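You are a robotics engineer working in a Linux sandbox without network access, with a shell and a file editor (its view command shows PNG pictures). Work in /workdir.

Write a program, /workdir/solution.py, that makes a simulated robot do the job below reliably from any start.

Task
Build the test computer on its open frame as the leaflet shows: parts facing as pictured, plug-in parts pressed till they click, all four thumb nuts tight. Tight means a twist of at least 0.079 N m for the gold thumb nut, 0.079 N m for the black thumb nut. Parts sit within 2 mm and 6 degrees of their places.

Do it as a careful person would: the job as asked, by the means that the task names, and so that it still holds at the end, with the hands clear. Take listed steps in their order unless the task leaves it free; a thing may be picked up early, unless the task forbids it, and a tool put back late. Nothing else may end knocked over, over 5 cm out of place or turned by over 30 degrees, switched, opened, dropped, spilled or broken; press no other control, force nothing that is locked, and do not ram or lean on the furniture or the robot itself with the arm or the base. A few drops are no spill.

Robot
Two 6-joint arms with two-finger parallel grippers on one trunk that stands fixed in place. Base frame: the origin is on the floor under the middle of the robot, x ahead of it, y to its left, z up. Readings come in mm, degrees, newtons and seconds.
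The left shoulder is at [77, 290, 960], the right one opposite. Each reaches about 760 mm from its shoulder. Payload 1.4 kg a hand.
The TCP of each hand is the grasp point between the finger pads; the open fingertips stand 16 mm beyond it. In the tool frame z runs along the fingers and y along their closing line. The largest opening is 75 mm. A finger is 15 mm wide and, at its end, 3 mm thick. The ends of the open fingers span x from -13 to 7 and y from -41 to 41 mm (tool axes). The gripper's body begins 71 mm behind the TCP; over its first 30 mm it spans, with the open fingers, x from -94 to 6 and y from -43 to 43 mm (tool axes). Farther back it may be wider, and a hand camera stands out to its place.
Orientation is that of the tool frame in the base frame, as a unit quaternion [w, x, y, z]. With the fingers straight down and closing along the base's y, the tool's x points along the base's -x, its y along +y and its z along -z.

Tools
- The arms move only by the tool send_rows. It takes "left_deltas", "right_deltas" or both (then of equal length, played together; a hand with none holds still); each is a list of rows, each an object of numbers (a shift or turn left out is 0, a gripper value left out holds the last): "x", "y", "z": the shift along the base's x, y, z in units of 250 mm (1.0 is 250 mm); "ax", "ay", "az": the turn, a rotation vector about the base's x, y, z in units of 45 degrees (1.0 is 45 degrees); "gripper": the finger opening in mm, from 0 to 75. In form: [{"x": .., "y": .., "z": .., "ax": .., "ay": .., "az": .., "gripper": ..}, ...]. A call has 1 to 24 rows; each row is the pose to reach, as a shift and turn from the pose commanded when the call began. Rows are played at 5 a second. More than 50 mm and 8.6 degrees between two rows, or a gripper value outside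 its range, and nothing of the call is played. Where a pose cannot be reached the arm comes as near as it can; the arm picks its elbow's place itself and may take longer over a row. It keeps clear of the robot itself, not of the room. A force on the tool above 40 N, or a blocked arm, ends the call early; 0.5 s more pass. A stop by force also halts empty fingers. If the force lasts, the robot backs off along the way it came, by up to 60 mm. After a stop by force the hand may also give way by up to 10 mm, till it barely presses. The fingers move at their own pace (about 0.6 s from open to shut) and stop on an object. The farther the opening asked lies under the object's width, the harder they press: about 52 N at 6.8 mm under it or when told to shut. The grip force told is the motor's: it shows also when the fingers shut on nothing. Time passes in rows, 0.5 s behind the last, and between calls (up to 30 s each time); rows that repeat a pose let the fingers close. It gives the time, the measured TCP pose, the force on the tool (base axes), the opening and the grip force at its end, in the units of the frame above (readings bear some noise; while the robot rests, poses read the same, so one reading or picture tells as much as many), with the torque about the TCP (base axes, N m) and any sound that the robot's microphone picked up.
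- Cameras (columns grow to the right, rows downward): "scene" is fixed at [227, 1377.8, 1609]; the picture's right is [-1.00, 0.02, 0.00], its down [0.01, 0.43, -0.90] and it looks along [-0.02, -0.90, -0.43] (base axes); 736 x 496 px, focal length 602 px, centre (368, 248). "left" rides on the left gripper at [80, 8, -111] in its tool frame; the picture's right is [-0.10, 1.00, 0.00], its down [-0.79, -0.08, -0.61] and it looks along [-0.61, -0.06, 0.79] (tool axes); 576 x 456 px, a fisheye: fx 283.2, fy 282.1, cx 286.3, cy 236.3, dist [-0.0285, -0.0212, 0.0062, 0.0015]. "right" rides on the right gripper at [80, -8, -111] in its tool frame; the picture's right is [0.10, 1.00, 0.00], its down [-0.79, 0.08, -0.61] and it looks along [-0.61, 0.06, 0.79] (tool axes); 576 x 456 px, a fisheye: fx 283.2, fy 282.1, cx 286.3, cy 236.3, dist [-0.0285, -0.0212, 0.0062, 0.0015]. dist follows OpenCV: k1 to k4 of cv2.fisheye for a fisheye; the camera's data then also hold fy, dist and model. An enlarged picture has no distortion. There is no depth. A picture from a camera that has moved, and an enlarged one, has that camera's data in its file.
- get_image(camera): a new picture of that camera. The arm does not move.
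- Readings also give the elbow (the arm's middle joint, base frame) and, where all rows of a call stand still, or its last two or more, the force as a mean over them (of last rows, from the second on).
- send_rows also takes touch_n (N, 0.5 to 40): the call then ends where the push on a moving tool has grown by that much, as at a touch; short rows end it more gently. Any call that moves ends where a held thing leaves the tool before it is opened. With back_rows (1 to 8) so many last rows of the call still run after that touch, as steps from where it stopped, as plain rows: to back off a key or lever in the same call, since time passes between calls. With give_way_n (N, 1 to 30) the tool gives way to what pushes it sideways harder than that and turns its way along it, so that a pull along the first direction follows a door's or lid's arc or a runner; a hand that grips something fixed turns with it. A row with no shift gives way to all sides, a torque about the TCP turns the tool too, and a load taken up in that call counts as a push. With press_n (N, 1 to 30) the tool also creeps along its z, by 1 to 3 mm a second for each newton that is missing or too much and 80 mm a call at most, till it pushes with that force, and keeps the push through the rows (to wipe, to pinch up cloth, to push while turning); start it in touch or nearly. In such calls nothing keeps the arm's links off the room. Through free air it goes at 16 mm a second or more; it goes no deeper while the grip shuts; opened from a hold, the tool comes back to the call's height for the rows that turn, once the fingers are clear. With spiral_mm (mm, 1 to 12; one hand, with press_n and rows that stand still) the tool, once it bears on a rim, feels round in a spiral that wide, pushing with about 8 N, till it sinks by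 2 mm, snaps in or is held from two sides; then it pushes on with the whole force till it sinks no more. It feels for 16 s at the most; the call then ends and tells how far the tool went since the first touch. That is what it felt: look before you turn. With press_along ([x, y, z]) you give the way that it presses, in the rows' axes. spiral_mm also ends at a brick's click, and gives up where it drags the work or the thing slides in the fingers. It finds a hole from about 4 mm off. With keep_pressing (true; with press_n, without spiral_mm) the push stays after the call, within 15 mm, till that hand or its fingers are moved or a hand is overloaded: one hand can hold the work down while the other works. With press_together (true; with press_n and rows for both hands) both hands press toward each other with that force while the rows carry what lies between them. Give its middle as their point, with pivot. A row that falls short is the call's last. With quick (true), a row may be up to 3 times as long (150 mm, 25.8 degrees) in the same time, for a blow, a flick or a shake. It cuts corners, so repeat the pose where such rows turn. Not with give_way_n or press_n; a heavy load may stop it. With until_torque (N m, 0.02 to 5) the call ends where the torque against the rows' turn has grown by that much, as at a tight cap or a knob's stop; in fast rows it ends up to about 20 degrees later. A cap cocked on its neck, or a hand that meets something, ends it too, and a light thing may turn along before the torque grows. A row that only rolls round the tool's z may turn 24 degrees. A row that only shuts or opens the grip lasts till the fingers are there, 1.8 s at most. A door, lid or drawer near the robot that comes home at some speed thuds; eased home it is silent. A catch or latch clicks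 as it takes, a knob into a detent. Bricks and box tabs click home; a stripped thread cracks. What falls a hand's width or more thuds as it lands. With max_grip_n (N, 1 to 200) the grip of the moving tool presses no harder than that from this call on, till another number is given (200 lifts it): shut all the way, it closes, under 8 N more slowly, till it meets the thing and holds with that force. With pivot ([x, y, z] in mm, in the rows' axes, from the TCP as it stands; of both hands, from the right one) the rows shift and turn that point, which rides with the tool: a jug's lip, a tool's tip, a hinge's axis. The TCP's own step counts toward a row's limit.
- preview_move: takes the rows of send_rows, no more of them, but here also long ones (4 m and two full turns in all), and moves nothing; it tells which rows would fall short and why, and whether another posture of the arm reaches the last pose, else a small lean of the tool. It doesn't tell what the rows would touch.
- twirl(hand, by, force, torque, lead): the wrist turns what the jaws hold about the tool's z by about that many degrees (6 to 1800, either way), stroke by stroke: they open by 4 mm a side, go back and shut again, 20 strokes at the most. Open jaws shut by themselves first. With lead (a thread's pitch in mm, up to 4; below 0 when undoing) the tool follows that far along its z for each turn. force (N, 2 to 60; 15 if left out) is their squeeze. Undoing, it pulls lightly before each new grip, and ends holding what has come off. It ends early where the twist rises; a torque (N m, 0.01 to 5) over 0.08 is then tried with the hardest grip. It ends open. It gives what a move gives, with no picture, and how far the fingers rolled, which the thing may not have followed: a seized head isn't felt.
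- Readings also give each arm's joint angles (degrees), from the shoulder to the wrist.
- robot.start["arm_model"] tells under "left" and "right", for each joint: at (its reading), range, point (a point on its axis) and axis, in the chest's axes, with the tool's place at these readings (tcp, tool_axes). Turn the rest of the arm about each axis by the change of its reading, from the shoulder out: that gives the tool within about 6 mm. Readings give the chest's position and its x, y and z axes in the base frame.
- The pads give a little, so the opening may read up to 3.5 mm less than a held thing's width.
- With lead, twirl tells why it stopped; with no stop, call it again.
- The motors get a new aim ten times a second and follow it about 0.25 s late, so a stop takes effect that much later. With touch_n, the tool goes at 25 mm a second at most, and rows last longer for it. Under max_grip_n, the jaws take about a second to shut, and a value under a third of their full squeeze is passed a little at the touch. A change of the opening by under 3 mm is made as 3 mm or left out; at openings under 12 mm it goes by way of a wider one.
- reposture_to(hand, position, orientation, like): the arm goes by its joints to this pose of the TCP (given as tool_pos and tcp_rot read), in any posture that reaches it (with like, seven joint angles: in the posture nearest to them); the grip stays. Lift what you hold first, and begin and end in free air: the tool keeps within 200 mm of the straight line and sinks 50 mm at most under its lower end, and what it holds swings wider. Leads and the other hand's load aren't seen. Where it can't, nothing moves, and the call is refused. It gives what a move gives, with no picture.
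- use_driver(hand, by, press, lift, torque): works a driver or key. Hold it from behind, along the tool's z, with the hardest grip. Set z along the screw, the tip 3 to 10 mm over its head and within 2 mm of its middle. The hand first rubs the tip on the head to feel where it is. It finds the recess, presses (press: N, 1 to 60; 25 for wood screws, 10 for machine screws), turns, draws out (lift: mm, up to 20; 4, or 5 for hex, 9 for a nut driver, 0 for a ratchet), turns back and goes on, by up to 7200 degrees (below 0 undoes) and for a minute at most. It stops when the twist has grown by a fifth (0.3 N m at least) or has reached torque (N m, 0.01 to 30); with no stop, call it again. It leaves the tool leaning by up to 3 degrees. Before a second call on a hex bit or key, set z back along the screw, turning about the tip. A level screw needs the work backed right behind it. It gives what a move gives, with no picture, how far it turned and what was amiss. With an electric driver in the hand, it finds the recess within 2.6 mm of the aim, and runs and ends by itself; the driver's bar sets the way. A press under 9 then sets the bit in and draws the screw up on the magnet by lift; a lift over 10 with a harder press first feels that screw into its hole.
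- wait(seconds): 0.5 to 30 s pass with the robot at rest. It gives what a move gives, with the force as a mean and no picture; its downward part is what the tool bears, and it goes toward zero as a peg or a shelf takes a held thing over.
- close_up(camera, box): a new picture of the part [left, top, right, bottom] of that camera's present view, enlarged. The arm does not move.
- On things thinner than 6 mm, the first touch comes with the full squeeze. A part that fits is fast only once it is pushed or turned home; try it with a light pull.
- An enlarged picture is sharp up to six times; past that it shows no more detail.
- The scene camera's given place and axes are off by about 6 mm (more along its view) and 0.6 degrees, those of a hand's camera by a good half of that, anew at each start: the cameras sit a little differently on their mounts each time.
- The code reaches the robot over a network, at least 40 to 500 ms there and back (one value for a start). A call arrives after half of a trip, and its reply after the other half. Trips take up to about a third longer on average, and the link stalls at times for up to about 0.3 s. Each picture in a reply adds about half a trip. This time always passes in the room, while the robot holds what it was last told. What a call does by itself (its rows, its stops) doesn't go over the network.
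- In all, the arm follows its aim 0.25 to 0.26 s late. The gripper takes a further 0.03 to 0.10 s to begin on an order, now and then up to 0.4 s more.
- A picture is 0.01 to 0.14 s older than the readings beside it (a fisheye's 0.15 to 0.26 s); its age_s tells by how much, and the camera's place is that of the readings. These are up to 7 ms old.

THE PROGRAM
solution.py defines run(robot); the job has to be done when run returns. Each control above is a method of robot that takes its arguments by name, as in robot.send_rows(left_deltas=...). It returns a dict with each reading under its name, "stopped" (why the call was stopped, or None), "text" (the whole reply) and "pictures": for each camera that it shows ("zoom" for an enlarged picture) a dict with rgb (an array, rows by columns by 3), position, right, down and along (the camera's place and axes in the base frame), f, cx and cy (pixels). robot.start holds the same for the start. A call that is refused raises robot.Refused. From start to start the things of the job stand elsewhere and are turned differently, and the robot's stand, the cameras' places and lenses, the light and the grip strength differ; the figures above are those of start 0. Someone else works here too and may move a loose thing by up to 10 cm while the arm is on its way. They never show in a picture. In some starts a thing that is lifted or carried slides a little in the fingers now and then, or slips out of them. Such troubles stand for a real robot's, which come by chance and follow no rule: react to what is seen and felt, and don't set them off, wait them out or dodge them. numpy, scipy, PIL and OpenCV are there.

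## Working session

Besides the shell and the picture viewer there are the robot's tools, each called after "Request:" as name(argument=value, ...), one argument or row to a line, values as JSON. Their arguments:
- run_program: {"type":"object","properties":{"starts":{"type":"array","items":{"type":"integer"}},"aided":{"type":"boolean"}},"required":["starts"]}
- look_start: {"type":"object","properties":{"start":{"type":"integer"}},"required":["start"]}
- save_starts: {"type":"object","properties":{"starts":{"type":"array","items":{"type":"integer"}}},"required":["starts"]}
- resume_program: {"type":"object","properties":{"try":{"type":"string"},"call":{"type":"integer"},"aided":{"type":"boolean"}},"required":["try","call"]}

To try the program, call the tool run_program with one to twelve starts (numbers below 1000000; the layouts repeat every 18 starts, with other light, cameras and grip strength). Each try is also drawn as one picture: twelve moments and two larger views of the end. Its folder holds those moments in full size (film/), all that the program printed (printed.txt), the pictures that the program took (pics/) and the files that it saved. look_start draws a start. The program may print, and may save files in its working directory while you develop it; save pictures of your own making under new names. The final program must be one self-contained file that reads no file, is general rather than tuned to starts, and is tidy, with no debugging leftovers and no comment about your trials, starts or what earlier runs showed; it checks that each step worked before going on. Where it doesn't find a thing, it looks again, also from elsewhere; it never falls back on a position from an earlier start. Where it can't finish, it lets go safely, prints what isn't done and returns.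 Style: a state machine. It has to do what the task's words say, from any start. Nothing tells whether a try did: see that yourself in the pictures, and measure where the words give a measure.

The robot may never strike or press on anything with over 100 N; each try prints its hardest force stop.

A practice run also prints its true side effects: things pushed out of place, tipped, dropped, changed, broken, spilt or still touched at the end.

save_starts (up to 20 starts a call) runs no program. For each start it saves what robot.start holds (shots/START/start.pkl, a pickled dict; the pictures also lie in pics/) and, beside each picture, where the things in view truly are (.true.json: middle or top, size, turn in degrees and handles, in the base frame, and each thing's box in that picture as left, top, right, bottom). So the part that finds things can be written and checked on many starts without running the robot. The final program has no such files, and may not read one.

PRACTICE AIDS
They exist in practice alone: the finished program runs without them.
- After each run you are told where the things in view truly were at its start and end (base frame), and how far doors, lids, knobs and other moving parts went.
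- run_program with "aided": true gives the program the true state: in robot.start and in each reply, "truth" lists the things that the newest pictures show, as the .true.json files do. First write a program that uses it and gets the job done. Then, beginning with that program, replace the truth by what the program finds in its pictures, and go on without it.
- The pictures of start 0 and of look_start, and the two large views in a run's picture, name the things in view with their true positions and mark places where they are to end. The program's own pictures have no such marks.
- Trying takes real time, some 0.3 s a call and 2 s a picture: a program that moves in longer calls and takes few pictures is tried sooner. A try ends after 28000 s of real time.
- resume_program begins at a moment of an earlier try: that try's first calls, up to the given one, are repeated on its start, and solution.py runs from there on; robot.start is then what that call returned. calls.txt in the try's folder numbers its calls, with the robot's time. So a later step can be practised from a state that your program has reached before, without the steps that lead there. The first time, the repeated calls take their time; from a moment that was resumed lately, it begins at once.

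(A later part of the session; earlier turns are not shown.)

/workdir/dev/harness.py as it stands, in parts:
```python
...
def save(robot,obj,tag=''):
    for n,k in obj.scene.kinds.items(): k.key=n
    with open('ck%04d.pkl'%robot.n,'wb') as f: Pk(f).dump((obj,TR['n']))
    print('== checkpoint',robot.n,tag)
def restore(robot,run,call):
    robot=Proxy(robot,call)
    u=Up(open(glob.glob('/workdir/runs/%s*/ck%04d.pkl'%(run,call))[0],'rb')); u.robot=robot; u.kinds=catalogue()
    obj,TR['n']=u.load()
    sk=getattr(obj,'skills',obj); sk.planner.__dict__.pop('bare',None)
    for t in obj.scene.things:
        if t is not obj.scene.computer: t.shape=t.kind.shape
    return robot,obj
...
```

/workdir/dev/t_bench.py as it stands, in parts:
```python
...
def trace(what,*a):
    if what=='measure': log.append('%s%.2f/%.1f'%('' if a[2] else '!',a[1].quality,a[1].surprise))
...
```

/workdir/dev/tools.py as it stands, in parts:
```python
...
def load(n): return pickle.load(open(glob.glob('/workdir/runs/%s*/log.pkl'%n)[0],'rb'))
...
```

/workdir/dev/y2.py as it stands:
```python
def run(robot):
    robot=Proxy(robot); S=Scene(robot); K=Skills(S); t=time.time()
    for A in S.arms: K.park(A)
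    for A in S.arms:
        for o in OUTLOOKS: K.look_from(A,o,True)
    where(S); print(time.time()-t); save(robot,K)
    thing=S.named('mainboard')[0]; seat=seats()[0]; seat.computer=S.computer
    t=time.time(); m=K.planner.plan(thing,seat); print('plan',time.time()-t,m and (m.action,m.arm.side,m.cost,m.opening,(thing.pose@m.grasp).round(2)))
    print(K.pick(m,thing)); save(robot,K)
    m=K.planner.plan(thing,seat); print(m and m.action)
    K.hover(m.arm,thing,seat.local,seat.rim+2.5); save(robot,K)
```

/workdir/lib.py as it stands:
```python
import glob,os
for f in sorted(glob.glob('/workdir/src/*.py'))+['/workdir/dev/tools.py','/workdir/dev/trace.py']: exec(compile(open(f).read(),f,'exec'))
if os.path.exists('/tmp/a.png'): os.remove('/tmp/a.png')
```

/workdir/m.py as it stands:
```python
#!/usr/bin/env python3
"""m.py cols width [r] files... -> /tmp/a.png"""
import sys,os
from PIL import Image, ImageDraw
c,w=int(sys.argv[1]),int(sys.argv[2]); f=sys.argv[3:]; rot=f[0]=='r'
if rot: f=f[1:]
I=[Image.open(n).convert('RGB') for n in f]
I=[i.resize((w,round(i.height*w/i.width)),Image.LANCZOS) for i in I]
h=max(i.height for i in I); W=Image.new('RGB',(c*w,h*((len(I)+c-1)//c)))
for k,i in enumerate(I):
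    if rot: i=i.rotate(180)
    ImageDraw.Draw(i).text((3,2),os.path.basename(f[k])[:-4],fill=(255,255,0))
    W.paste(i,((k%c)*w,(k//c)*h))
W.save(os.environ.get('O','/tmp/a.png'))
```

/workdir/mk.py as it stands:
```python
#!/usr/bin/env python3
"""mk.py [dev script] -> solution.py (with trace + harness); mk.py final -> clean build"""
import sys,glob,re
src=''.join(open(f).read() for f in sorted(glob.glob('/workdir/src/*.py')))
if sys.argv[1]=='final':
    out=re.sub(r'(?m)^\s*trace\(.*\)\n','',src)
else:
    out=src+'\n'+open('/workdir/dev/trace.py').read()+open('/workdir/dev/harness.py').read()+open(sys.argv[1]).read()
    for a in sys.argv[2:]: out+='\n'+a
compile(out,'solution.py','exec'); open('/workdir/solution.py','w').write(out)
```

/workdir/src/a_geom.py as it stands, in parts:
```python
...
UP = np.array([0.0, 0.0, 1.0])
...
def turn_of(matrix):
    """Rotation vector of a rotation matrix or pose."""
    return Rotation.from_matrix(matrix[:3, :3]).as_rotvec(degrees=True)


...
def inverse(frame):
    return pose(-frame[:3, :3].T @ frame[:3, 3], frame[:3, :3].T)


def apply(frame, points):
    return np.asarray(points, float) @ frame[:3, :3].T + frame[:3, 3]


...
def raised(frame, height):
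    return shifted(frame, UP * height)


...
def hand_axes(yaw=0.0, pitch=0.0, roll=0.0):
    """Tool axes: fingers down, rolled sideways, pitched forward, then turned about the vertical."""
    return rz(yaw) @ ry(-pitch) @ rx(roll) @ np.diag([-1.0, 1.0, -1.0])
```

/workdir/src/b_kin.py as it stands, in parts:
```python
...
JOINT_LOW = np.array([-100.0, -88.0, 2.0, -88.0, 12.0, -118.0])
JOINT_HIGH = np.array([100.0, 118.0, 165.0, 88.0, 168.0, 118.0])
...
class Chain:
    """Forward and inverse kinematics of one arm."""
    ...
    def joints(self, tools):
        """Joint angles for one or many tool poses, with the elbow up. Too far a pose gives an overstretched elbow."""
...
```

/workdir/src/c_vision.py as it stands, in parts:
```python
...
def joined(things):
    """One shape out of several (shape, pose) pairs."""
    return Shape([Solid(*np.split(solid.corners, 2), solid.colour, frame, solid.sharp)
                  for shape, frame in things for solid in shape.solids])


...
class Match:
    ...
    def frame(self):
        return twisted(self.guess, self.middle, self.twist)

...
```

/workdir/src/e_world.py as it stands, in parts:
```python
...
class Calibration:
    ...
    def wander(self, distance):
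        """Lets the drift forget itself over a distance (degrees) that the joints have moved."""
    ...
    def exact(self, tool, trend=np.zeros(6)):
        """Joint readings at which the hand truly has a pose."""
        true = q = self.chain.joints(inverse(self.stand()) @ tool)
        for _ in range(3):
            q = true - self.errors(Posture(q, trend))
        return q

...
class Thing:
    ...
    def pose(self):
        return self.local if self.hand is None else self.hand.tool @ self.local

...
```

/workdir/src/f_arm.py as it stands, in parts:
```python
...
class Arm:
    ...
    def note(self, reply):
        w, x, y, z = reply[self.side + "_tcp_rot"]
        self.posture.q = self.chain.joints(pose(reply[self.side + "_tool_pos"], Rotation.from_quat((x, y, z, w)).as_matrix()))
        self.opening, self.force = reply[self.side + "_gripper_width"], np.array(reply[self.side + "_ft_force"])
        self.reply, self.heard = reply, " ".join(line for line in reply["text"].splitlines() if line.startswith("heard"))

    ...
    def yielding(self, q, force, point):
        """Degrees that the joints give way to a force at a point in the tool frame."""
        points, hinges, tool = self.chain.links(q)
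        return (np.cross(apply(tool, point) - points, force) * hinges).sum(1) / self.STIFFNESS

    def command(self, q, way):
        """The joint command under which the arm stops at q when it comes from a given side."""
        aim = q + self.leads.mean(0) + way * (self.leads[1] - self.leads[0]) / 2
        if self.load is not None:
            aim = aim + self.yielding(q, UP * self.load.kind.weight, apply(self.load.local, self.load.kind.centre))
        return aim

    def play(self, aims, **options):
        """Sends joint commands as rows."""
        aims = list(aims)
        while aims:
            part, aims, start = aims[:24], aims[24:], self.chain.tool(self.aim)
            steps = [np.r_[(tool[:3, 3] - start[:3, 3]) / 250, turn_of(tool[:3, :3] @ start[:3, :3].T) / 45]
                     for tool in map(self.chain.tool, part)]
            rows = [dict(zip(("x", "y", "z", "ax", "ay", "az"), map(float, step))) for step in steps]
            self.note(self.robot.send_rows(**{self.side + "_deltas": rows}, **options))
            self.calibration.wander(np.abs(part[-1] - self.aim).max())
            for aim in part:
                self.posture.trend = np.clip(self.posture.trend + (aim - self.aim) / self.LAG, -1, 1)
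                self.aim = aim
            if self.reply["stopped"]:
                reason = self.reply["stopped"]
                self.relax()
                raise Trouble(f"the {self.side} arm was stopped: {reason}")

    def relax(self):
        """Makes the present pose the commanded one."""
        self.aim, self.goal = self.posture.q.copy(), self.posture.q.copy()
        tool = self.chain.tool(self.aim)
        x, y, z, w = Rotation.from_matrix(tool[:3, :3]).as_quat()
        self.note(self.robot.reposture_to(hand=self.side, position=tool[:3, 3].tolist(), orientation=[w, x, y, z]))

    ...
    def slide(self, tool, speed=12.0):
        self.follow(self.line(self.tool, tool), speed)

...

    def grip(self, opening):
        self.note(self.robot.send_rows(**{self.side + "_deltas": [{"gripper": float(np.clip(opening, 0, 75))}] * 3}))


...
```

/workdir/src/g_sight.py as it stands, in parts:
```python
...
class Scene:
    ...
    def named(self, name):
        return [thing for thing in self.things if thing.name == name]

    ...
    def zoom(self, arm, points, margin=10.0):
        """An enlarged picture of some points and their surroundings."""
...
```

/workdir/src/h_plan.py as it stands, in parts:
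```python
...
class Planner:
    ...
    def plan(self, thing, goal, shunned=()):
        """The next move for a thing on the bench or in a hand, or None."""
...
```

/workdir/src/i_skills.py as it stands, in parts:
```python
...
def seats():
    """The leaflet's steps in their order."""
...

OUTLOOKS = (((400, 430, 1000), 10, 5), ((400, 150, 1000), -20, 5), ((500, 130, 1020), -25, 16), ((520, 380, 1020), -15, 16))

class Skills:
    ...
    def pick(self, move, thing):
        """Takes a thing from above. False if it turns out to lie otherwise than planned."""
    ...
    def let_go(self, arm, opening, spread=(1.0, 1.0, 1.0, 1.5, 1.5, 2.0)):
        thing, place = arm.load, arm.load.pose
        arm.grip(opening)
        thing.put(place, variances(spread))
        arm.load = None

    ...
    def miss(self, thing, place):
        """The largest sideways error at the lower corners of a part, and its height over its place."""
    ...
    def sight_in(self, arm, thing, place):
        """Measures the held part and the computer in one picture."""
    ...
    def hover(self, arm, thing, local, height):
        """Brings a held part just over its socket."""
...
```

Request:
run_program(
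  starts=[10,0],
)

```text
start 10: the program crashed; ended at 88 s after 79 calls; force stops 0; side effects: wpc board is still touched; picture: runs/024_start10/film.png
truly, at the start (base frame, mm): open test frame middle [507.0, 146.0, 756.0], turned -88.0 degrees; bare mainboard middle [515.0, 395.0, 776.0], turned -90.0 degrees; desktop processor middle [365.0, 455.0, 758.0], turned -90.0 degrees; contact frame middle [365.0, 360.0, 759.0], turned -90.0 degrees; gold thumb nut middle [434.0, 0.0, 747.0], turned -12.0 degrees; black thumb nut middle [321.0, 263.0, 747.0], turned -99.0 degrees; purple memory module middle [349.0, -110.0, 760.0], turned -90.0 degrees; gold thumb nut middle [364.0, 230.0, 747.0], turned -158.0 degrees; black thumb nut middle [362.0, 23.0, 747.0], turned 85.0 degrees; purple memory module middle [390.0, -110.0, 760.0], turned -90.0 degrees; chipset heat sink middle [312.0, 23.0, 749.0], turned -159.0 degrees; start button module middle [341.0, 128.0, 748.0], turned -52.0 degrees; plug-in power module middle [370.0, -227.0, 763.0], turned -90.0 degrees; tower cooler middle [577.0, -315.0, 767.0], turned 15.0 degrees; cooler fan middle [507.0, -39.0, 784.0], turned -54.0 degrees; slim graphics card middle [515.0, -230.0, 783.0], turned -90.0 degrees
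truly, at the end (base frame, mm): open test frame middle [507.0, 146.0, 756.0], turned -88.0 degrees; bare mainboard middle [523.0, 401.0, 776.0], turned -95.0 degrees; desktop processor middle [365.0, 455.0, 758.0], turned -90.0 degrees; contact frame middle [365.0, 360.0, 759.0], turned -90.0 degrees; gold thumb nut middle [434.0, 0.0, 747.0], turned -12.0 degrees; black thumb nut middle [321.0, 263.0, 747.0], turned -99.0 degrees; purple memory module middle [349.0, -110.0, 760.0], turned -90.0 degrees; gold thumb nut middle [364.0, 230.0, 747.0], turned -158.0 degrees; black thumb nut middle [362.0, 23.0, 747.0], turned 85.0 degrees; purple memory module middle [390.0, -110.0, 760.0], turned -90.0 degrees; chipset heat sink middle [312.0, 23.0, 749.0], turned -159.0 degrees; start button module middle [341.0, 128.0, 748.0], turned -52.0 degrees; plug-in power module middle [370.0, -227.0, 763.0], turned -90.0 degrees; tower cooler middle [577.0, -315.0, 767.0], turned 15.0 degrees; cooler fan middle [507.0, -39.0, 784.0], turned -54.0 degrees; slim graphics card middle [515.0, -230.0, 783.0], turned -90.0 degrees
 ] @[481.7 351.9 742. ]
  mainboard      ([-0.9, 0.8, 34.8], 0, 0) True
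  processor      ([-151.1, 60.6, 18.3], 0, 0) True
  contact frame  ([-151.2, -34.1, 20.1], 0, 1) True
  memory         ([-165.9, -504.9, 20.6], 0, 3) True
  memory         ([-125.7, -505.1, 20.6], 0, 1) True
  power module   ([-145.2, -621.9, 22.4], 0, 0) True
  drive          ([-20.0, -567.9, 54.3], 0, 1) True
  card           ([-0.4, -624.8, 43.0], 0, 0) True
  cooler         ([62.7, -710.7, 25.9], -76, 118) True
  fan            ([-7.9, -434.5, 40.8], -144, 1) True
  frame          ([-9.8, -247.3, 16.4], 2, 0) True
  heat sink      ([-203.8, -371.5, 8.9], 21, 0) True
  gold nut       ([-81.7, -394.4, 7.5], -3, 0) True
  gold nut       ([-152.0, -165.1, 7.5], -1, 1) True
  button         ([-175.1, -266.6, 7.9], -143, 90) True
  black nut      ([-193.9, -131.7, 7.5], -11, 1) True
  black nut      ([-152.7, -371.8, 7.6], -1, 1) True
102.72222781181335
== checkpoint 67 
plan 0.27889394760131836 ('pick', 'left', np.float64(5.064422778428347), np.float64(36.7), array([[  0.  ,   1.  ,  -0.  , 427.39],
       [  0.97,  -0.  ,   0.26, 347.6 ],
       [  0.26,  -0.  ,  -0.97, 779.6 ],
       [  0.  ,   0.  ,   0.  ,   1.  ]]))
   #68 send_rows [] None ['right hand out of reach, approached as far as the arm can: row 2 (row 2: joint 4 at its end (1 is at the shoulder); short by 24.0 mm and 5.0 degrees)']
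037 meas mainboard     ok  q0.71 s0.72 c0.70 n497 su0.8 tw[ 1.3  1.6  0.4  0.5 -0.2  0. ] @[482.2 353.2 761.8]
038 meas mainboard     ok  q0.72 s0.73 c0.71 n476 su2.9 tw[-0.5  1.6 -0.1 -0.  -0.1  0.2] @[480.5 353.2 761.4]
close_on miss [  2.69 -41.34   1.56]
close_on miss [  7.61 -43.02   2.78]
close_on miss [ 10.41 -40.63   3.73]
close_on miss [ 10.63 -41.33   3.97]
gripped 0.0 27.3
Traceback (most recent call last):
  File "solution.py", line 2205, in run
    print(K.pick(m,thing)); save(robot,K)
          ~~~~~~^^^^^^^^^
  File "solution.py", line 2054, in pick
    self.close_on(arm, thing, move.grasp, move.width, 10.0 * UP)
    ~~~~~~~~~~~~~^^^^^^^^^^^^^^^^^^^^^^^^^^^^^^^^^^^^^^^^^^^^^^^
  File "solution.py", line 2078, in close_on
    raise Trouble(f"the fingers shut to {arm.opening:.0f} mm on the {thing.name}")
<run_path>.Trouble: the fingers shut to 39 mm on the mainboard

start 0: the program crashed; ended at 96 s after 97 calls; force stops 0; side effects: none; picture: runs/024_start0/film.png
truly, at the start (base frame, mm): open test frame middle [518.0, 145.0, 756.0], turned -87.0 degrees; bare mainboard middle [565.0, 395.0, 776.0], turned -90.0 degrees; desktop processor middle [410.0, 455.0, 758.0], turned -95.0 degrees; contact frame middle [436.0, 363.0, 757.0], turned -90.0 degrees; gold thumb nut middle [363.0, 226.0, 747.0], turned -22.0 degrees; black thumb nut middle [397.0, -7.0, 747.0], turned 172.0 degrees; purple memory module middle [399.0, -110.0, 760.0], turned -90.0 degrees; gold thumb nut middle [361.0, -50.0, 747.0], turned 178.0 degrees; black thumb nut middle [647.0, 142.0, 747.0], turned -165.0 degrees; purple memory module middle [440.0, -110.0, 760.0], turned -90.0 degrees; chipset heat sink middle [366.0, 99.0, 749.0], turned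 111.0 degrees; start button module middle [358.0, 32.0, 748.0], turned 87.0 degrees; plug-in power module middle [420.0, -227.0, 763.0], turned -90.0 degrees; tower cooler middle [720.0, -120.0, 767.0], turned 80.0 degrees; cooler fan middle [432.0, -299.0, 755.0], turned -7.0 degrees; slim graphics card middle [565.0, -230.0, 783.0], turned -90.0 degrees
truly, at the end (base frame, mm): open test frame middle [518.0, 145.0, 756.0], turned -87.0 degrees; bare mainboard middle [565.0, 395.0, 776.0], turned -90.0 degrees; desktop processor middle [410.0, 455.0, 758.0], turned -95.0 degrees; contact frame middle [436.0, 363.0, 757.0], turned -90.0 degrees; gold thumb nut middle [363.0, 226.0, 747.0], turned -22.0 degrees; black thumb nut middle [397.0, -7.0, 747.0], turned 172.0 degrees; purple memory module middle [399.0, -110.0, 760.0], turned -90.0 degrees; gold thumb nut middle [361.0, -50.0, 747.0], turned 178.0 degrees; black thumb nut middle [647.0, 142.0, 747.0], turned -165.0 degrees; purple memory module middle [440.0, -110.0, 760.0], turned -90.0 degrees; chipset heat sink middle [366.0, 99.0, 749.0], turned 111.0 degrees; start button module middle [358.0, 32.0, 748.0], turned 87.0 degrees; plug-in power module middle [420.0, -227.0, 763.0], turned -90.0 degrees; tower cooler middle [720.0, -120.0, 767.0], turned 80.0 degrees; cooler fan middle [432.0, -299.0, 755.0], turned -7.0 degrees; slim graphics card middle [565.0, -230.0, 783.0], turned -90.0 degrees
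ve          ([-20.3, -567.6, 53.9], 0, 0) True
  card           ([-0.4, -623.9, 42.4], 0, 0) True
  cooler         ([153.9, -516.2, 25.6], -11, 118) True
  fan            ([-131.6, -695.0, 14.1], -84, 93) True
  frame          ([-50.7, -246.7, 16.3], 3, 0) True
  heat sink      ([-198.2, -295.1, 8.9], 22, 0) True
  gold nut       ([-201.8, -168.8, 7.5], -4, 0) True
  gold nut       ([-205.8, -446.2, 7.5], 3, 1) True
  button         ([-206.8, -362.7, 7.8], -2, 90) True
  black nut      ([-169.8, -402.8, 7.5], -2, 1) True
  black nut      None False
127.11721873283386
== checkpoint 84 
plan 0.20805883407592773 ('pick', 'left', np.float64(5.077261574949166), np.float64(36.7), array([[  0.  ,   1.  ,  -0.  , 477.66],
       [  0.97,  -0.  ,   0.26, 341.82],
       [  0.26,  -0.  ,  -0.97, 779.49],
       [  0.  ,   0.  ,   0.  ,   1.  ]]))
   #85 send_rows [] None ['right hand out of reach, approached as far as the arm can: row 1 (row 1: joint 4 at its end (1 is at the shoulder); short by 12.0 mm and 2.0 degrees)']
   #86 send_rows [] None ['left hand out of reach, approached as far as the arm can: row 7 (row 7: joint 4 at its end (1 is at the shoulder); short by 9.0 mm and 4.0 degrees)']
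043 meas mainboard     ok  q0.67 s0.65 c0.70 n564 su0.9 tw[-0.3  2.   0.2  0.2  0.1  0. ] @[530.8 347.7 761.5]
   #89 send_rows [] None ['left hand out of reach, approached as far as the arm can: row 2 (row 2: joint 4 at its end (1 is at the shoulder); short by 8.0 mm and 3.0 degrees)']
044 meas mainboard     ok  q0.65 s0.63 c0.67 n496 su1.3 tw[ 2.6  0.2  0.9  0.  -0.3  0. ] @[533.8 346.4 762.2]
close_on miss [  36.59  -11.03 -109.37]
close_on miss [  31.7    -8.83 -105.08]
close_on miss [  27.73  -11.59 -100.16]
close_on miss [ 24.18 -13.65 -95.2 ]
gripped 0.0 27.3
Traceback (most recent call last):
  File "solution.py", line 2205, in run
    print(K.pick(m,thing)); save(robot,K)
          ~~~~~~^^^^^^^^^
  File "solution.py", line 2054, in pick
    self.close_on(arm, thing, move.grasp, move.width, 10.0 * UP)
    ~~~~~~~~~~~~~^^^^^^^^^^^^^^^^^^^^^^^^^^^^^^^^^^^^^^^^^^^^^^^
  File "solution.py", line 2078, in close_on
    raise Trouble(f"the fingers shut to {arm.opening:.0f} mm on the {thing.name}")
<run_path>.Trouble: the fingers shut to 39 mm on the mainboard
```

```bash
cd /workdir && python3 - <<'E'
exec(open('lib.py').read())
d=pickle.load(open('shots/10/start.pkl','rb'))
for j in d['arm_model']['left']['joints'] if 'joints' in d['arm_model']['left'] else d['arm_model']['left'].items(): print(j)
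c=Chain('left')
for (x,y,z),yaw,p in OUTLOOKS: print(c.joints(pose((x,y,z),hand_axes(yaw,p))))
print(c.joints(pose((350,430,1000),hand_axes(10,8))))
E
tail -22 runs/024_start10/calls.txt | cut -c1-250; grep -n "reach" runs/024_start10/printed.txt
```

```text
('at', [39.13, 7.04, 0.01, 87.74, 85.19, 89.51, 38.89])
('range', [[-148.0, 173.0], [-88.0, 118.0], [0.0, 0.0], [2.0, 175.0], [-88.0, 88.0], [2.0, 178.0], [-118.0, 118.0]])
('point', [[60.0, 300.0, -40.9], [75.5, 287.4, 0.0], [75.5, 287.4, 0.0], [100.6, 266.9, 262.0], [293.9, 109.7, 301.4], [324.6, 84.8, 227.4], [293.7, 109.4, 192.1]])
('axis', [[0.0, 0.0, -1.0], [0.6311, 0.7757, 0.0], [0.0, 0.0, 0.0], [0.6311, 0.7757, 0.0], [0.6311, 0.7757, 0.0], [0.7757, -0.6311, 0.0004], [0.0051, 0.007, 1.0]])
('slides', [False, False, False, False, False, False, False])
('tcp', [249.1, 108.7, 61.3])
('tool_axes', [[-1.0, 0.0042, 0.0051], [0.0042, 1.0, -0.007], [-0.0051, -0.007, -1.0]])
[-20.11  26.74  66.18  82.16  89.12 -10.08]
[23.53 28.92 62.91 83.18 90.31  3.51]
[21.1  54.68 12.86 96.49 88.92 -3.75]
[-10.05  54.46  13.08  97.89  83.3  -24.19]
[-23.3   12.41  85.36  74.43  88.17 -13.17]
58 54.8 s close_up
59 58.8 s send_rows
60 58.8 s get_image
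61 59.0 s close_up
62 59.5 s get_image
63 59.7 s close_up
64 62.8 s send_rows
65 62.9 s get_image
66 63.0 s close_up
67 63.4 s get_image
68 64.9 s send_rows
69 69.2 s send_rows
70 69.3 s close_up
71 71.2 s send_rows
72 73.8 s send_rows
73 76.4 s send_rows
74 76.5 s close_up
75 79.5 s send_rows
76 82.2 s send_rows
77 85.0 s send_rows
78 86.6 s send_rows
79 88.0 s send_rows
19:   #29 send_rows [] None ['left hand out of reach, approached as far as the arm can: row 3 (row 3: joint 4 at its end (1 is at the shoulder); short by 12.0 mm and 1.0 degrees)']
35:   #59 send_rows [] None ['right hand out of reach, approached as far as the arm can: row 3 (row 3: joint 4 at its end (1 is at the shoulder); short by 12.0 mm and 1.0 degrees)']
62:   #68 send_rows [] None ['right hand out of reach, approached as far as the arm can: row 2 (row 2: joint 4 at its end (1 is at the shoulder); short by 24.0 mm and 5.0 degrees)']
```

```bash
cd /workdir && python3 - <<'E'
exec(open('lib.py').read())
c=Chain('left')
for p,yaw,pit in (((500,130,980),-25,18),((520,380,980),-15,18),((520,130,1000),-25,22),((540,380,1000),-12,22),((500,130,1000),-25,20)): print(p,pit,c.joints(pose(p,hand_axes(yaw,pit))))
E
python3 - <<'E'
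p='/workdir/src/i_skills.py'; s=open(p).read()
s=s.replace("((500, 130, 1020), -25, 16), ((520, 380, 1020), -15, 16))","((500, 130, 990), -25, 20), ((520, 380, 990), -15, 20))")
open(p,'w').write(s)
p='/workdir/src/f_arm.py'; s=open(p).read()
s=s.replace("        aims = list(aims)\n","        aims = [np.clip(aim, np.maximum(JOINT_LOW, (-180, -180, 16, -180, -180, -180)) + 0.1, JOINT_HIGH - 0.1) for aim in aims]\n")
s=s.replace('''            if self.reply["stopped"]:
                reason = self.reply["stopped"]
''','''            if self.reply["stopped"] or "out of reach" in self.reply["text"]:
                reason = self.reply["stopped"] or "out of reach"
''')
open(p,'w').write(s)
E
./mk.py dev/y2.py
```

```text
(500, 130, 980) 18 [21.04 41.71 47.1  73.23 88.78 -3.76]
(520, 380, 980) 18 [-10.37  41.04  48.11  74.49  82.39 -24.27]
(520, 130, 1000) 22 [20.07 45.03 37.15 75.89 88.15 -4.58]
(540, 380, 1000) 22 [-10.43  44.88  37.26  77.38  81.78 -20.94]
(500, 130, 1000) 20 [20.99 40.63 44.52 74.9  88.63 -3.77]
```

Request:
run_program(
  starts=[10,0],
)

```text
start 10: the program ran to its end; ended at 91 s after 80 calls; force stops 0; side effects: wpc board is still touched; picture: runs/025_start10/film.png
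truly, at the start (base frame, mm): open test frame middle [507.0, 146.0, 756.0], turned -88.0 degrees; bare mainboard middle [515.0, 395.0, 776.0], turned -90.0 degrees; desktop processor middle [365.0, 455.0, 758.0], turned -90.0 degrees; contact frame middle [365.0, 360.0, 759.0], turned -90.0 degrees; gold thumb nut middle [434.0, 0.0, 747.0], turned -12.0 degrees; black thumb nut middle [321.0, 263.0, 747.0], turned -99.0 degrees; purple memory module middle [349.0, -110.0, 760.0], turned -90.0 degrees; gold thumb nut middle [364.0, 230.0, 747.0], turned -158.0 degrees; black thumb nut middle [362.0, 23.0, 747.0], turned 85.0 degrees; purple memory module middle [390.0, -110.0, 760.0], turned -90.0 degrees; chipset heat sink middle [312.0, 23.0, 749.0], turned -159.0 degrees; start button module middle [341.0, 128.0, 748.0], turned -52.0 degrees; plug-in power module middle [370.0, -227.0, 763.0], turned -90.0 degrees; tower cooler middle [577.0, -315.0, 767.0], turned 15.0 degrees; cooler fan middle [507.0, -39.0, 784.0], turned -54.0 degrees; slim graphics card middle [515.0, -230.0, 783.0], turned -90.0 degrees
truly, at the end (base frame, mm): open test frame middle [507.0, 146.0, 756.0], turned -88.0 degrees; bare mainboard middle [506.0, 166.0, 787.0], turned -88.0 degrees; desktop processor middle [365.0, 455.0, 758.0], turned -90.0 degrees; contact frame middle [365.0, 360.0, 759.0], turned -90.0 degrees; gold thumb nut middle [434.0, 0.0, 747.0], turned -12.0 degrees; black thumb nut middle [321.0, 263.0, 747.0], turned -99.0 degrees; purple memory module middle [349.0, -110.0, 760.0], turned -90.0 degrees; gold thumb nut middle [364.0, 230.0, 747.0], turned -158.0 degrees; black thumb nut middle [362.0, 23.0, 747.0], turned 85.0 degrees; purple memory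 module middle [390.0, -110.0, 760.0], turned -90.0 degrees; chipset heat sink middle [312.0, 23.0, 749.0], turned -159.0 degrees; start button module middle [341.0, 128.0, 748.0], turned -52.0 degrees; plug-in power module middle [370.0, -227.0, 763.0], turned -90.0 degrees; tower cooler middle [577.0, -315.0, 767.0], turned 15.0 degrees; cooler fan middle [507.0, -39.0, 784.0], turned -54.0 degrees; slim graphics card middle [515.0, -230.0, 783.0], turned -90.0 degrees
[328.7 -24.7 741. ]
  mainboard      ([-1.1, 1.0, 34.8], 0, 0) True
  processor      ([-151.1, 60.9, 18.4], 0, 0) True
  contact frame  ([-151.2, -34.0, 19.9], 0, 2) True
  memory         ([-166.1, -505.1, 20.6], 0, 3) True
  memory         ([-125.2, -505.1, 20.6], 0, 3) True
  power module   ([-145.2, -621.9, 22.5], 0, 1) True
  drive          ([-20.2, -568.0, 54.2], 0, 1) True
  card           ([-0.4, -624.9, 43.0], 0, 0) True
  cooler         ([65.6, -721.8, 23.1], -69, 116) True
  fan            ([-7.2, -435.9, 41.8], -144, 0) True
  frame          ([-9.8, -246.9, 16.4], 2, 0) True
  heat sink      ([-203.7, -372.0, 8.9], 21, 0) True
  gold nut       ([-82.2, -394.3, 7.5], -4, 0) True
  gold nut       ([-152.1, -165.3, 7.6], -5, 0) True
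  button         ([-175.2, -266.5, 7.9], -142, 90) True
  black nut      ([-194.1, -132.1, 7.4], -11, 0) True
  black nut      ([-152.7, -372.5, 7.5], -7, 1) True
85.32184839248657
== checkpoint 62 
plan 0.1946725845336914 ('pick', 'left', np.float64(5.065251797509986), np.float64(36.7), array([[  0.  ,   1.  ,  -0.  , 423.45],
       [  0.97,  -0.  ,   0.26, 345.18],
       [  0.26,  -0.  ,  -0.97, 779.68],
       [  0.  ,   0.  ,   0.  ,   1.  ]]))
034 meas mainboard     ok  q0.69 s0.72 c0.66 n507 su0.9 tw[ 1.1  1.6  0.4  0.5 -0.2 -0.1] @[478.  350.8 761.9]
035 meas mainboard     ok  q0.68 s0.69 c0.67 n492 su0.6 tw[-0.1 -0.  -0.2  0.1  0.1  0.1] @[476.9 349.3 761.3]
close_on miss [-0.15 -2.33 -0.33]
close_on miss [-0.02 -0.05 -0.11]
gripped 26.8 27.3
True
== checkpoint 72 
finish
036 meas frame         ok  q0.53 s0.84 c0.34 n172 su0.8 tw[-0.5  0.8 -0.7  0.2  0.2  0.1] @[467.8 102.  739.3]
037 meas mainboard     ok  q0.66 s0.66 c0.67 n509 su0.5 tw[-0.   0.3  0.1 -0.1 -0.3  0. ] @[465.7 123.2 789. ]
038 meas frame         ok  q0.77 s0.86 c0.69 n198 su1.8 tw[ 0.4 -0.6  0.5  0.1 -0.1 -0.2] @[468.8 100.7 740.5]
039 meas mainboard     ok  q0.66 s0.66 c0.66 n511 su0.1 tw[ 0.  -0.  -0.  -0.1 -0.  -0. ] @[465.9 122.2 773.1]
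hover [-2.1   1.49] 10.5 11.22 [-0.1  -0.02 -0.17 -0.06 -0.16 -0.21]
040 meas frame         ok  q0.76 s0.86 c0.67 n203 su1.8 tw[ 0.3  0.2  0.2  0.1 -0.  -0. ] @[468.7 101.4 740.3]
041 meas mainboard     ok  q0.66 s0.66 c0.66 n511 su0.1 tw[ 0. -0. -0.  0.  0.  0.] @[467.  120.1 774.9]
hover [-1.04 -1.27] 12.38 12.95 [-0.13 -0.04  0.35 -0.44  0.04 -0.2 ]
hover [-0.33 -0.69] 10.82 11.64 [-0.14 -0.23  0.2  -0.12 -0.23 -0.04]
hover [ 0.31 -0.58] 10.45 11.0 [ 0.01 -0.32  0.4  -0.19  0.13 -0.09]
== checkpoint 80

start 0: the program ran to its end; ended at 95 s after 92 calls; force stops 0; side effects: wpc board is still touched; picture: runs/025_start0/film.png
truly, at the start (base frame, mm): open test frame middle [518.0, 145.0, 756.0], turned -87.0 degrees; bare mainboard middle [565.0, 395.0, 776.0], turned -90.0 degrees; desktop processor middle [410.0, 455.0, 758.0], turned -95.0 degrees; contact frame middle [436.0, 363.0, 757.0], turned -90.0 degrees; gold thumb nut middle [363.0, 226.0, 747.0], turned -22.0 degrees; black thumb nut middle [397.0, -7.0, 747.0], turned 172.0 degrees; purple memory module middle [399.0, -110.0, 760.0], turned -90.0 degrees; gold thumb nut middle [361.0, -50.0, 747.0], turned 178.0 degrees; black thumb nut middle [647.0, 142.0, 747.0], turned -165.0 degrees; purple memory module middle [440.0, -110.0, 760.0], turned -90.0 degrees; chipset heat sink middle [366.0, 99.0, 749.0], turned 111.0 degrees; start button module middle [358.0, 32.0, 748.0], turned 87.0 degrees; plug-in power module middle [420.0, -227.0, 763.0], turned -90.0 degrees; tower cooler middle [720.0, -120.0, 767.0], turned 80.0 degrees; cooler fan middle [432.0, -299.0, 755.0], turned -7.0 degrees; slim graphics card middle [565.0, -230.0, 783.0], turned -90.0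 degrees
truly, at the end (base frame, mm): open test frame middle [518.0, 145.0, 756.0], turned -87.0 degrees; bare mainboard middle [516.0, 165.0, 787.0], turned -87.0 degrees; desktop processor middle [410.0, 455.0, 758.0], turned -95.0 degrees; contact frame middle [436.0, 363.0, 757.0], turned -90.0 degrees; gold thumb nut middle [363.0, 226.0, 747.0], turned -22.0 degrees; black thumb nut middle [397.0, -7.0, 747.0], turned 172.0 degrees; purple memory module middle [399.0, -110.0, 760.0], turned -90.0 degrees; gold thumb nut middle [361.0, -50.0, 747.0], turned 178.0 degrees; black thumb nut middle [647.0, 142.0, 747.0], turned -165.0 degrees; purple memory module middle [440.0, -110.0, 760.0], turned -90.0 degrees; chipset heat sink middle [366.0, 99.0, 749.0], turned 111.0 degrees; start button module middle [358.0, 32.0, 748.0], turned 87.0 degrees; plug-in power module middle [420.0, -227.0, 763.0], turned -90.0 degrees; tower cooler middle [720.0, -120.0, 767.0], turned 80.0 degrees; cooler fan middle [432.0, -299.0, 755.0], turned -7.0 degrees; slim graphics card middle [565.0, -230.0, 783.0], turned -90.0 degrees
.3  6.3] @[ 648.1 -166.1  807. ]
036 meas tray          ok  q0.69 s0.67 c0.70 n396 su1.5 tw[ 1.5 -4.  -2.  -0.4 -0.1 -0.2] @[536.5 339.2 734.2]
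  mainboard      ([-1.5, 1.7, 34.6], 0, 0) True
  processor      ([-156.0, 61.3, 18.3], -5, 1) True
  contact frame  ([-130.3, -30.3, 16.8], 0, 21) True
  memory         ([-166.2, -505.1, 20.6], 0, 3) True
  memory         ([-125.2, -504.9, 20.6], 0, 2) True
  power module   ([-145.1, -621.8, 23.0], 0, 2) True
  drive          ([-20.3, -567.5, 54.0], 0, 0) True
  card           ([-0.4, -623.8, 42.5], 0, 0) True
  cooler         ([154.5, -516.4, 27.4], -12, 118) True
  fan            ([-133.8, -695.8, 14.5], -79, 89) True
  frame          ([-50.7, -246.3, 16.3], 3, 0) True
  heat sink      ([-197.8, -294.7, 8.9], 22, 0) True
  gold nut       ([-201.1, -167.8, 7.5], 1, 0) True
  gold nut       ([-203.2, -444.7, 7.5], 3, 0) True
  button         ([-206.3, -361.8, 7.9], -2, 90) True
  black nut      ([-168.1, -400.5, 7.6], -6, 1) True
  black nut      None False
105.54289388656616
== checkpoint 76 
plan 0.17611432075500488 ('pick', 'left', np.float64(5.086361856218674), np.float64(36.7), array([[  0.  ,   1.  ,  -0.  , 477.35],
       [  0.97,  -0.  ,   0.26, 341.69],
       [  0.26,  -0.  ,  -0.97, 779.53],
       [  0.  ,   0.  ,   0.  ,   1.  ]]))
037 meas mainboard     ok  q0.68 s0.65 c0.70 n527 su1.5 tw[ 1.8  3.2  0.1  0.5 -0.1  0.1] @[532.6 348.9 761.4]
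038 meas mainboard     ok  q0.67 s0.63 c0.72 n511 su0.7 tw[-0.1  0.4 -0.1 -0.   0.   0.1] @[530.9 346.7 761.2]
close_on miss [-0.1  -1.15 -0.12]
gripped 27.0 27.3
True
== checkpoint 85 
finish
039 meas frame         ok  q0.54 s0.80 c0.36 n135 su1.7 tw[ 2.3 -1.2  0.5 -0.2  0.1 -0.4] @[484.   96.6 740.5]
040 meas mainboard     ok  q0.65 s0.59 c0.71 n501 su0.6 tw[-0.2 -0.1 -0.1 -0.1  0.1  0. ] @[477.2 120.2 788.1]
041 meas frame         ok  q0.78 s0.83 c0.73 n213 su1.5 tw[ 0.9 -0.  -0.3  0.2 -0.2 -0.1] @[483.1  97.8 739.7]
042 meas mainboard     ok  q0.64 s0.60 c0.69 n495 su0.3 tw[ 0.  -0.  -0.1  0.   0.   0. ] @[480.  117.1 774.1]
hover [-1.47 -0.49] 10.58 13.0 [ 0.04  0.35 -0.52  0.42  0.37  0.23]
043 meas frame         ok  q0.79 s0.82 c0.76 n213 su0.4 tw[ 0.2 -0.1  0.1 -0.   0.   0. ] @[482.5  97.8 740.1]
044 meas mainboard     ok  q0.65 s0.61 c0.69 n495 su0.1 tw[ 0. -0. -0. -0. -0. -0.] @[480.2 117.8 773.2]
hover [-1.66  0.6 ] 10.18 11.74 [-0.12 -0.16  0.02 -0.23 -0.18  0.11]
hover [-0.25 -0.09] 11.45 12.09 [ 0.02 -0.14  0.3  -0.32  0.11  0.05]
== checkpoint 92
```

```bash
cd /workdir && python3 - <<'E'
p='src/f_arm.py'; s=open(p).read()
s=s.replace('''    def grip(self, opening):''','''    def push(self, tool, force, point, rows=5):
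        """Aims at a pose and leans toward it with a force that acts at a point in the tool frame."""
        q = self.calibration.exact(tool)
        aim = self.command(q, np.zeros(6)) + self.yielding(q, force, point)
        self.play([self.aim + (aim - self.aim) * share for share in (*np.linspace(0, 1, rows + 1)[1:], 1.0)])
        self.goal = self.posture.q.copy()

    def twirl(self, **options):
        self.note(self.robot.twirl(hand=self.side, **options))
        self.calibration.wander(60.0)
        report = self.reply["text"]
        self.relax()
        return report

    def grip(self, opening):''')
open(p,'w').write(s)
p='src/i_skills.py'; s=open(p).read()
s+='''
    def enter(self, arm, thing, local, rim):
        """Lowers a part from just over its socket. True if it went in."""
        place = self.scene.computer.pose @ local
        arm.slide(raised(place, max(rim - 5.0, -1.5)) @ inverse(thing.local), 2.5)
        across, heights = self.miss(thing, place)
        trace("enter", across, heights.min(), heights.max(), arm.force)
        return heights.max() < rim - 1.2

    def bear_down(self, arm, thing, place, force):
        """Presses a held part straight down where it stands."""
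        foot = apply(thing.local, (0, 0, thing.shape.low[2]))
        arm.push(arm.tool, -force * UP, foot)
        across, heights = self.miss(thing, place)
        trace("bear", force, across, heights.min(), heights.max(), arm.force, arm.heard)

    def ease(self, arm):
        arm.push(arm.tool, np.zeros(3), np.zeros(3), 3)

    def withdraw(self, arm, height=40.0):
        arm.slide(raised(arm.tool, height), 8.0)

    def join(self, thing, local):
        """Makes a fitted part one with the computer."""
        computer = self.scene.computer
        computer.shape = joined([(computer.shape, pose()), (thing.shape, local)])
        self.scene.things.remove(thing)
        thing.local = None
'''
open(p,'w').write(s)
E
cat > dev/y3.py <<'E'
def rel(K,thing,local):
    d=inverse(K.scene.computer.pose@local)@thing.pose; return 'rel %s %s'%(d[:3,3].round(2),turn_of(d).round(1))
def run(robot):
    robot,K=restore(robot,'025_start10',80); S=K.scene; A=S.arms[0]; thing=A.load; SE=seats()
    for s in SE: s.computer=S.computer
    seat=SE[0]
    print(K.enter(A,thing,seat.local,seat.rim))
    A.slide(raised(S.computer.pose@seat.local,-1.5)@inverse(thing.local),2.5); print(K.miss(thing,S.computer.pose@seat.local),A.force)
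    K.bear_down(A,thing,S.computer.pose@seat.local,5.0); K.ease(A)
    K.let_go(A,38); K.withdraw(A); A.grip(75)
    K.sight_in(A,thing,S.computer.pose@seat.local); print(rel(K,thing,seat.local))
    K.join(thing,seat.local); save(robot,K)
    seat=SE[1]
    ms=[(K.planner.plan(t,seat),t) for t in S.named('gold nut')]
    for m,t in ms: print(m and (m.action,m.arm.side,m.cost,m.opening,(t.pose@m.grasp).round(2)))
    m,thing=min([x for x in ms if x[0]],key=lambda x:x[0].cost)
    print(K.pick(m,thing)); save(robot,K)
    m=K.planner.plan(thing,seat); print(m and m.action); local=inverse(S.computer.pose)@m.place; A=m.arm
    K.hover(A,thing,local,seat.rim+2.5); save(robot,K)
    print(K.enter(A,thing,local,seat.rim))
    K.bear_down(A,thing,S.computer.pose@local,3.0); K.sight_in(A,thing,S.computer.pose@local); print(rel(K,thing,local)); save(robot,K)
    print(A.twirl(by=720,force=15,torque=0.12,lead=0.7)); print(rel(K,thing,local))
    S.zoom(A,apply(thing.pose,thing.shape.corners),20)
E
./mk.py dev/y3.py
```

```text
(no output)
```

Request:
resume_program(
  try="025_start10",
  call=80,
)

```text
start 10: the program ran to its end; ended at 193 s after 29 calls; force stops 0; side effects: none; picture: runs/026_start10/film.png
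truly, at the start (base frame, mm): open test frame middle [507.0, 146.0, 756.0], turned -88.0 degrees; bare mainboard middle [515.0, 395.0, 776.0], turned -90.0 degrees; desktop processor middle [365.0, 455.0, 758.0], turned -90.0 degrees; contact frame middle [365.0, 360.0, 759.0], turned -90.0 degrees; gold thumb nut middle [434.0, 0.0, 747.0], turned -12.0 degrees; black thumb nut middle [321.0, 263.0, 747.0], turned -99.0 degrees; purple memory module middle [349.0, -110.0, 760.0], turned -90.0 degrees; gold thumb nut middle [364.0, 230.0, 747.0], turned -158.0 degrees; black thumb nut middle [362.0, 23.0, 747.0], turned 85.0 degrees; purple memory module middle [390.0, -110.0, 760.0], turned -90.0 degrees; chipset heat sink middle [312.0, 23.0, 749.0], turned -159.0 degrees; start button module middle [341.0, 128.0, 748.0], turned -52.0 degrees; plug-in power module middle [370.0, -227.0, 763.0], turned -90.0 degrees; tower cooler middle [577.0, -315.0, 767.0], turned 15.0 degrees; cooler fan middle [507.0, -39.0, 784.0], turned -54.0 degrees; slim graphics card middle [515.0, -230.0, 783.0], turned -90.0 degrees
truly, at the end (base frame, mm): open test frame middle [507.0, 146.0, 756.0], turned -88.0 degrees; bare mainboard middle [507.0, 166.0, 777.0], turned -88.0 degrees; desktop processor middle [365.0, 455.0, 758.0], turned -90.0 degrees; contact frame middle [365.0, 360.0, 759.0], turned -90.0 degrees; gold thumb nut middle [434.0, 0.0, 747.0], turned -12.0 degrees; black thumb nut middle [321.0, 263.0, 747.0], turned -99.0 degrees; purple memory module middle [349.0, -110.0, 760.0], turned -90.0 degrees; gold thumb nut middle [397.0, 281.0, 749.0], turned -149.0 degrees; black thumb nut middle [362.0, 23.0, 747.0], turned 85.0 degrees; purple memory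 module middle [390.0, -110.0, 760.0], turned -90.0 degrees; chipset heat sink middle [312.0, 23.0, 749.0], turned -159.0 degrees; start button module middle [341.0, 128.0, 748.0], turned -52.0 degrees; plug-in power module middle [370.0, -227.0, 763.0], turned -90.0 degrees; tower cooler middle [577.0, -315.0, 767.0], turned 15.0 degrees; cooler fan middle [507.0, -39.0, 784.0], turned -54.0 degrees; slim graphics card middle [515.0, -230.0, 783.0], turned -90.0 degrees
  ,   0.  ,   1.  ]]))
044 meas gold nut      ok  q0.69 s0.63 c0.76 n347 su1.6 tw[-0.9  0.1 -1.1 -0.8  0.5 -0.4] @[325.2 182.8 738.9]
045 meas gold nut      ok  q0.58 s0.59 c0.57 n344 su1.2 tw[ 0.1  0.5 -0.9 -0.4  0.1 -0.2] @[326.3 183.3 739.1]
close_on miss [0.51 0.53 1.31]
close_on miss [-0.27  0.6   0.43]
gripped 12.5 13.7
True
== checkpoint 97 
finish
046 meas frame         ok  q0.63 s0.55 c0.73 n325 su2.0 tw[ 1.1 -1.1  1.4  0.1  0.  -0.1] @[469.8 100.3 741.6]
047 meas gold nut      ok  q0.44 s0.38 c0.51 n228 su0.5 tw[-0.1 -0.2 -0.3  0.5  0.1 -0. ] @[385.2 198.2 787.5]
048 meas frame         ok  q0.63 s0.56 c0.72 n271 su1.8 tw[-0.2  0.6 -0.7  0.2  0.1  0.1] @[468.4 102.  739.5]
049 meas gold nut      ok  q0.43 s0.37 c0.51 n247 su0.3 tw[ 0.  -0.2 -0.2 -0.1 -0.   0. ] @[386.  196.  773.2]
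hover [ 0.6  -0.81] 10.03 10.03 [-0.04  0.04 -0.22  0.02 -0.19 -0.09]
050 meas frame         ok  q0.63 s0.56 c0.70 n263 su2.0 tw[ 0.4  0.2 -0.1  0.2 -0.  -0. ] @[469.  101.7 740.1]
051 meas gold nut      ok  q0.46 s0.40 c0.52 n249 su0.6 tw[ 0.1  0.1  0.2 -0.1 -0.1  0. ] @[387.6 196.  773.2]
hover [-0.25  0.47] 9.61 9.61 [-0.08  0.06 -0.27  0.54 -0.23  0.14]
== checkpoint 103 
enter [ 0.77 -1.56] 4.7 4.7 [-0.9 -0.2  1.6]
True
bear 3.0 [ 1.5  -1.19] 4.62 4.62 [1.2 0.5 1.5] 
052 meas frame         ok  q0.58 s0.51 c0.65 n282 su2.1 tw[-0.1 -0.7 -0.   0.  -0.   0. ] @[468.6 100.7 740.2]
053 meas gold nut      ok  q0.47 s0.43 c0.51 n249 su0.4 tw[-0.   0.2  0.2  0.   0.  -0. ] @[384.9 196.2 768.1]
rel [ 1.07 -1.6   4.58] [-0.4 -0.4 -0.2]
== checkpoint 106 
   #107 twirl [] the grip shut on nothing []
t: 191.6
left_tool_pos: [425.2, 242.3, 785.3]
left_tcp_rot: [0.003, 0.713, -0.701, -0.014]
left_ft_force: [-0.5, 0.1, -0.8]
left_mean force: [-0.46, 0.12, 0.24]
left_moment: [-0.02, -0.03, 0.04]
left_gripper_width: 0.0
left_gripper_force: 0.2
left_joint angles: [2.5, 34.4, 0.0, 106.4, 40.6, 90.8, 93.4]
left_elbow: [229.0, 293.0, 1178.0]
right_tool_pos: [345.3, -433.1, 1000.2]
right_tcp_rot: [0.065, 0.09, 0.994, -0.008]
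right_ft_force: [-0.5, -0.5, -0.4]
right_mean force: [0.12, -0.11, 0.08]
right_moment: [-0.01, 0.02, 0.02]
right_gripper_width: 74.9
right_gripper_force: 0.0
right_joint angles: [-24.0, 12.2, 0.0, 85.6, 74.9, 88.4, -13.5]
right_elbow: [129.1, -331.1, 1218.0]
chest position: [-0.1, -0.1, 960.0]
chest axes: [[1.0, 0.0, 0.0], [0.0, 1.0, 0.0], [0.0, 0.0, 1.0]]
fingers rolled: 0.0
strokes: 0
stopped: the grip shut on nothing
rel [-3.24  0.28  6.31] [   1.7    1.5 -179.1]
```

```bash
cd /workdir && head -22 runs/026_start10/printed.txt | cut -c1-170; cat runs/026_start10/calls.txt | tail -8; ./m.py 4 430 runs/026_start10/m0{42,43,44,45,48,51,52,53}.jpg
```

```text
enter [0.15 0.9 ] 4.98 6.28 [ 0.   0.4 -2.3]
True
(array([ 1.82, -0.37]), array([0.75, 1.93, 1.66, 0.48])) [-2.6  1.9 -1.7]
bear 5.0 [ 0.94 -0.35] -0.67 0.65 [-1.5  0.9  2.4] 
042 meas frame         ok  q0.75 s0.82 c0.68 n264 su1.0 tw[ 0.1  0.1  0.7 -0.1  0.  -0. ] @[468.6 101.3 740.8]
043 meas mainboard     ok  q0.65 s0.65 c0.66 n497 su0.9 tw[-0.6 -0.3 -0.8 -0.1  0.3 -0.2] @[468.3 121.4 762.6]
rel [0.5  0.09 0.41] [-0.1 -0.2 -0. ]
== checkpoint 88 
('pick', 'left', np.float64(3.926291043181899), np.float64(27.1), array([[  0.9 ,   0.44,  -0.  , 396.39],
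       [  0.44,  -0.9 ,   0.01, -46.03],
       [ -0.  ,  -0.01,  -1.  , 762.76],
       [  0.  ,   0.  ,   0.  ,   1.  ]]))
('pick', 'left', np.float64(1.870162334463577), np.float64(27.1), array([[ -0.77,  -0.64,  -0.  , 326.19],
       [ -0.64,   0.77,   0.01, 182.7 ],
       [ -0.  ,   0.01,  -1.  , 759.32],
       [  0.  ,   0.  ,   0.  ,   1.  ]]))
044 meas gold nut      ok  q0.69 s0.63 c0.76 n347 su1.6 tw[-0.9  0.1 -1.1 -0.8  0.5 -0.4] @[325.2 182.8 738.9]
045 meas gold nut      ok  q0.58 s0.59 c0.57 n344 su1.2 tw[ 0.1  0.5 -0.9 -0.4  0.1 -0.2] @[326.3 183.3 739.1]
close_on miss [0.51 0.53 1.31]
close_on miss [-0.27  0.6   0.43]
gripped 12.5 13.7
True
102 136.8 s send_rows
103 136.9 s close_up
104 139.0 s send_rows
105 140.8 s send_rows
106 140.9 s close_up
107 191.6 s twirl
108 192.4 s reposture_to
109 192.5 s close_up
```

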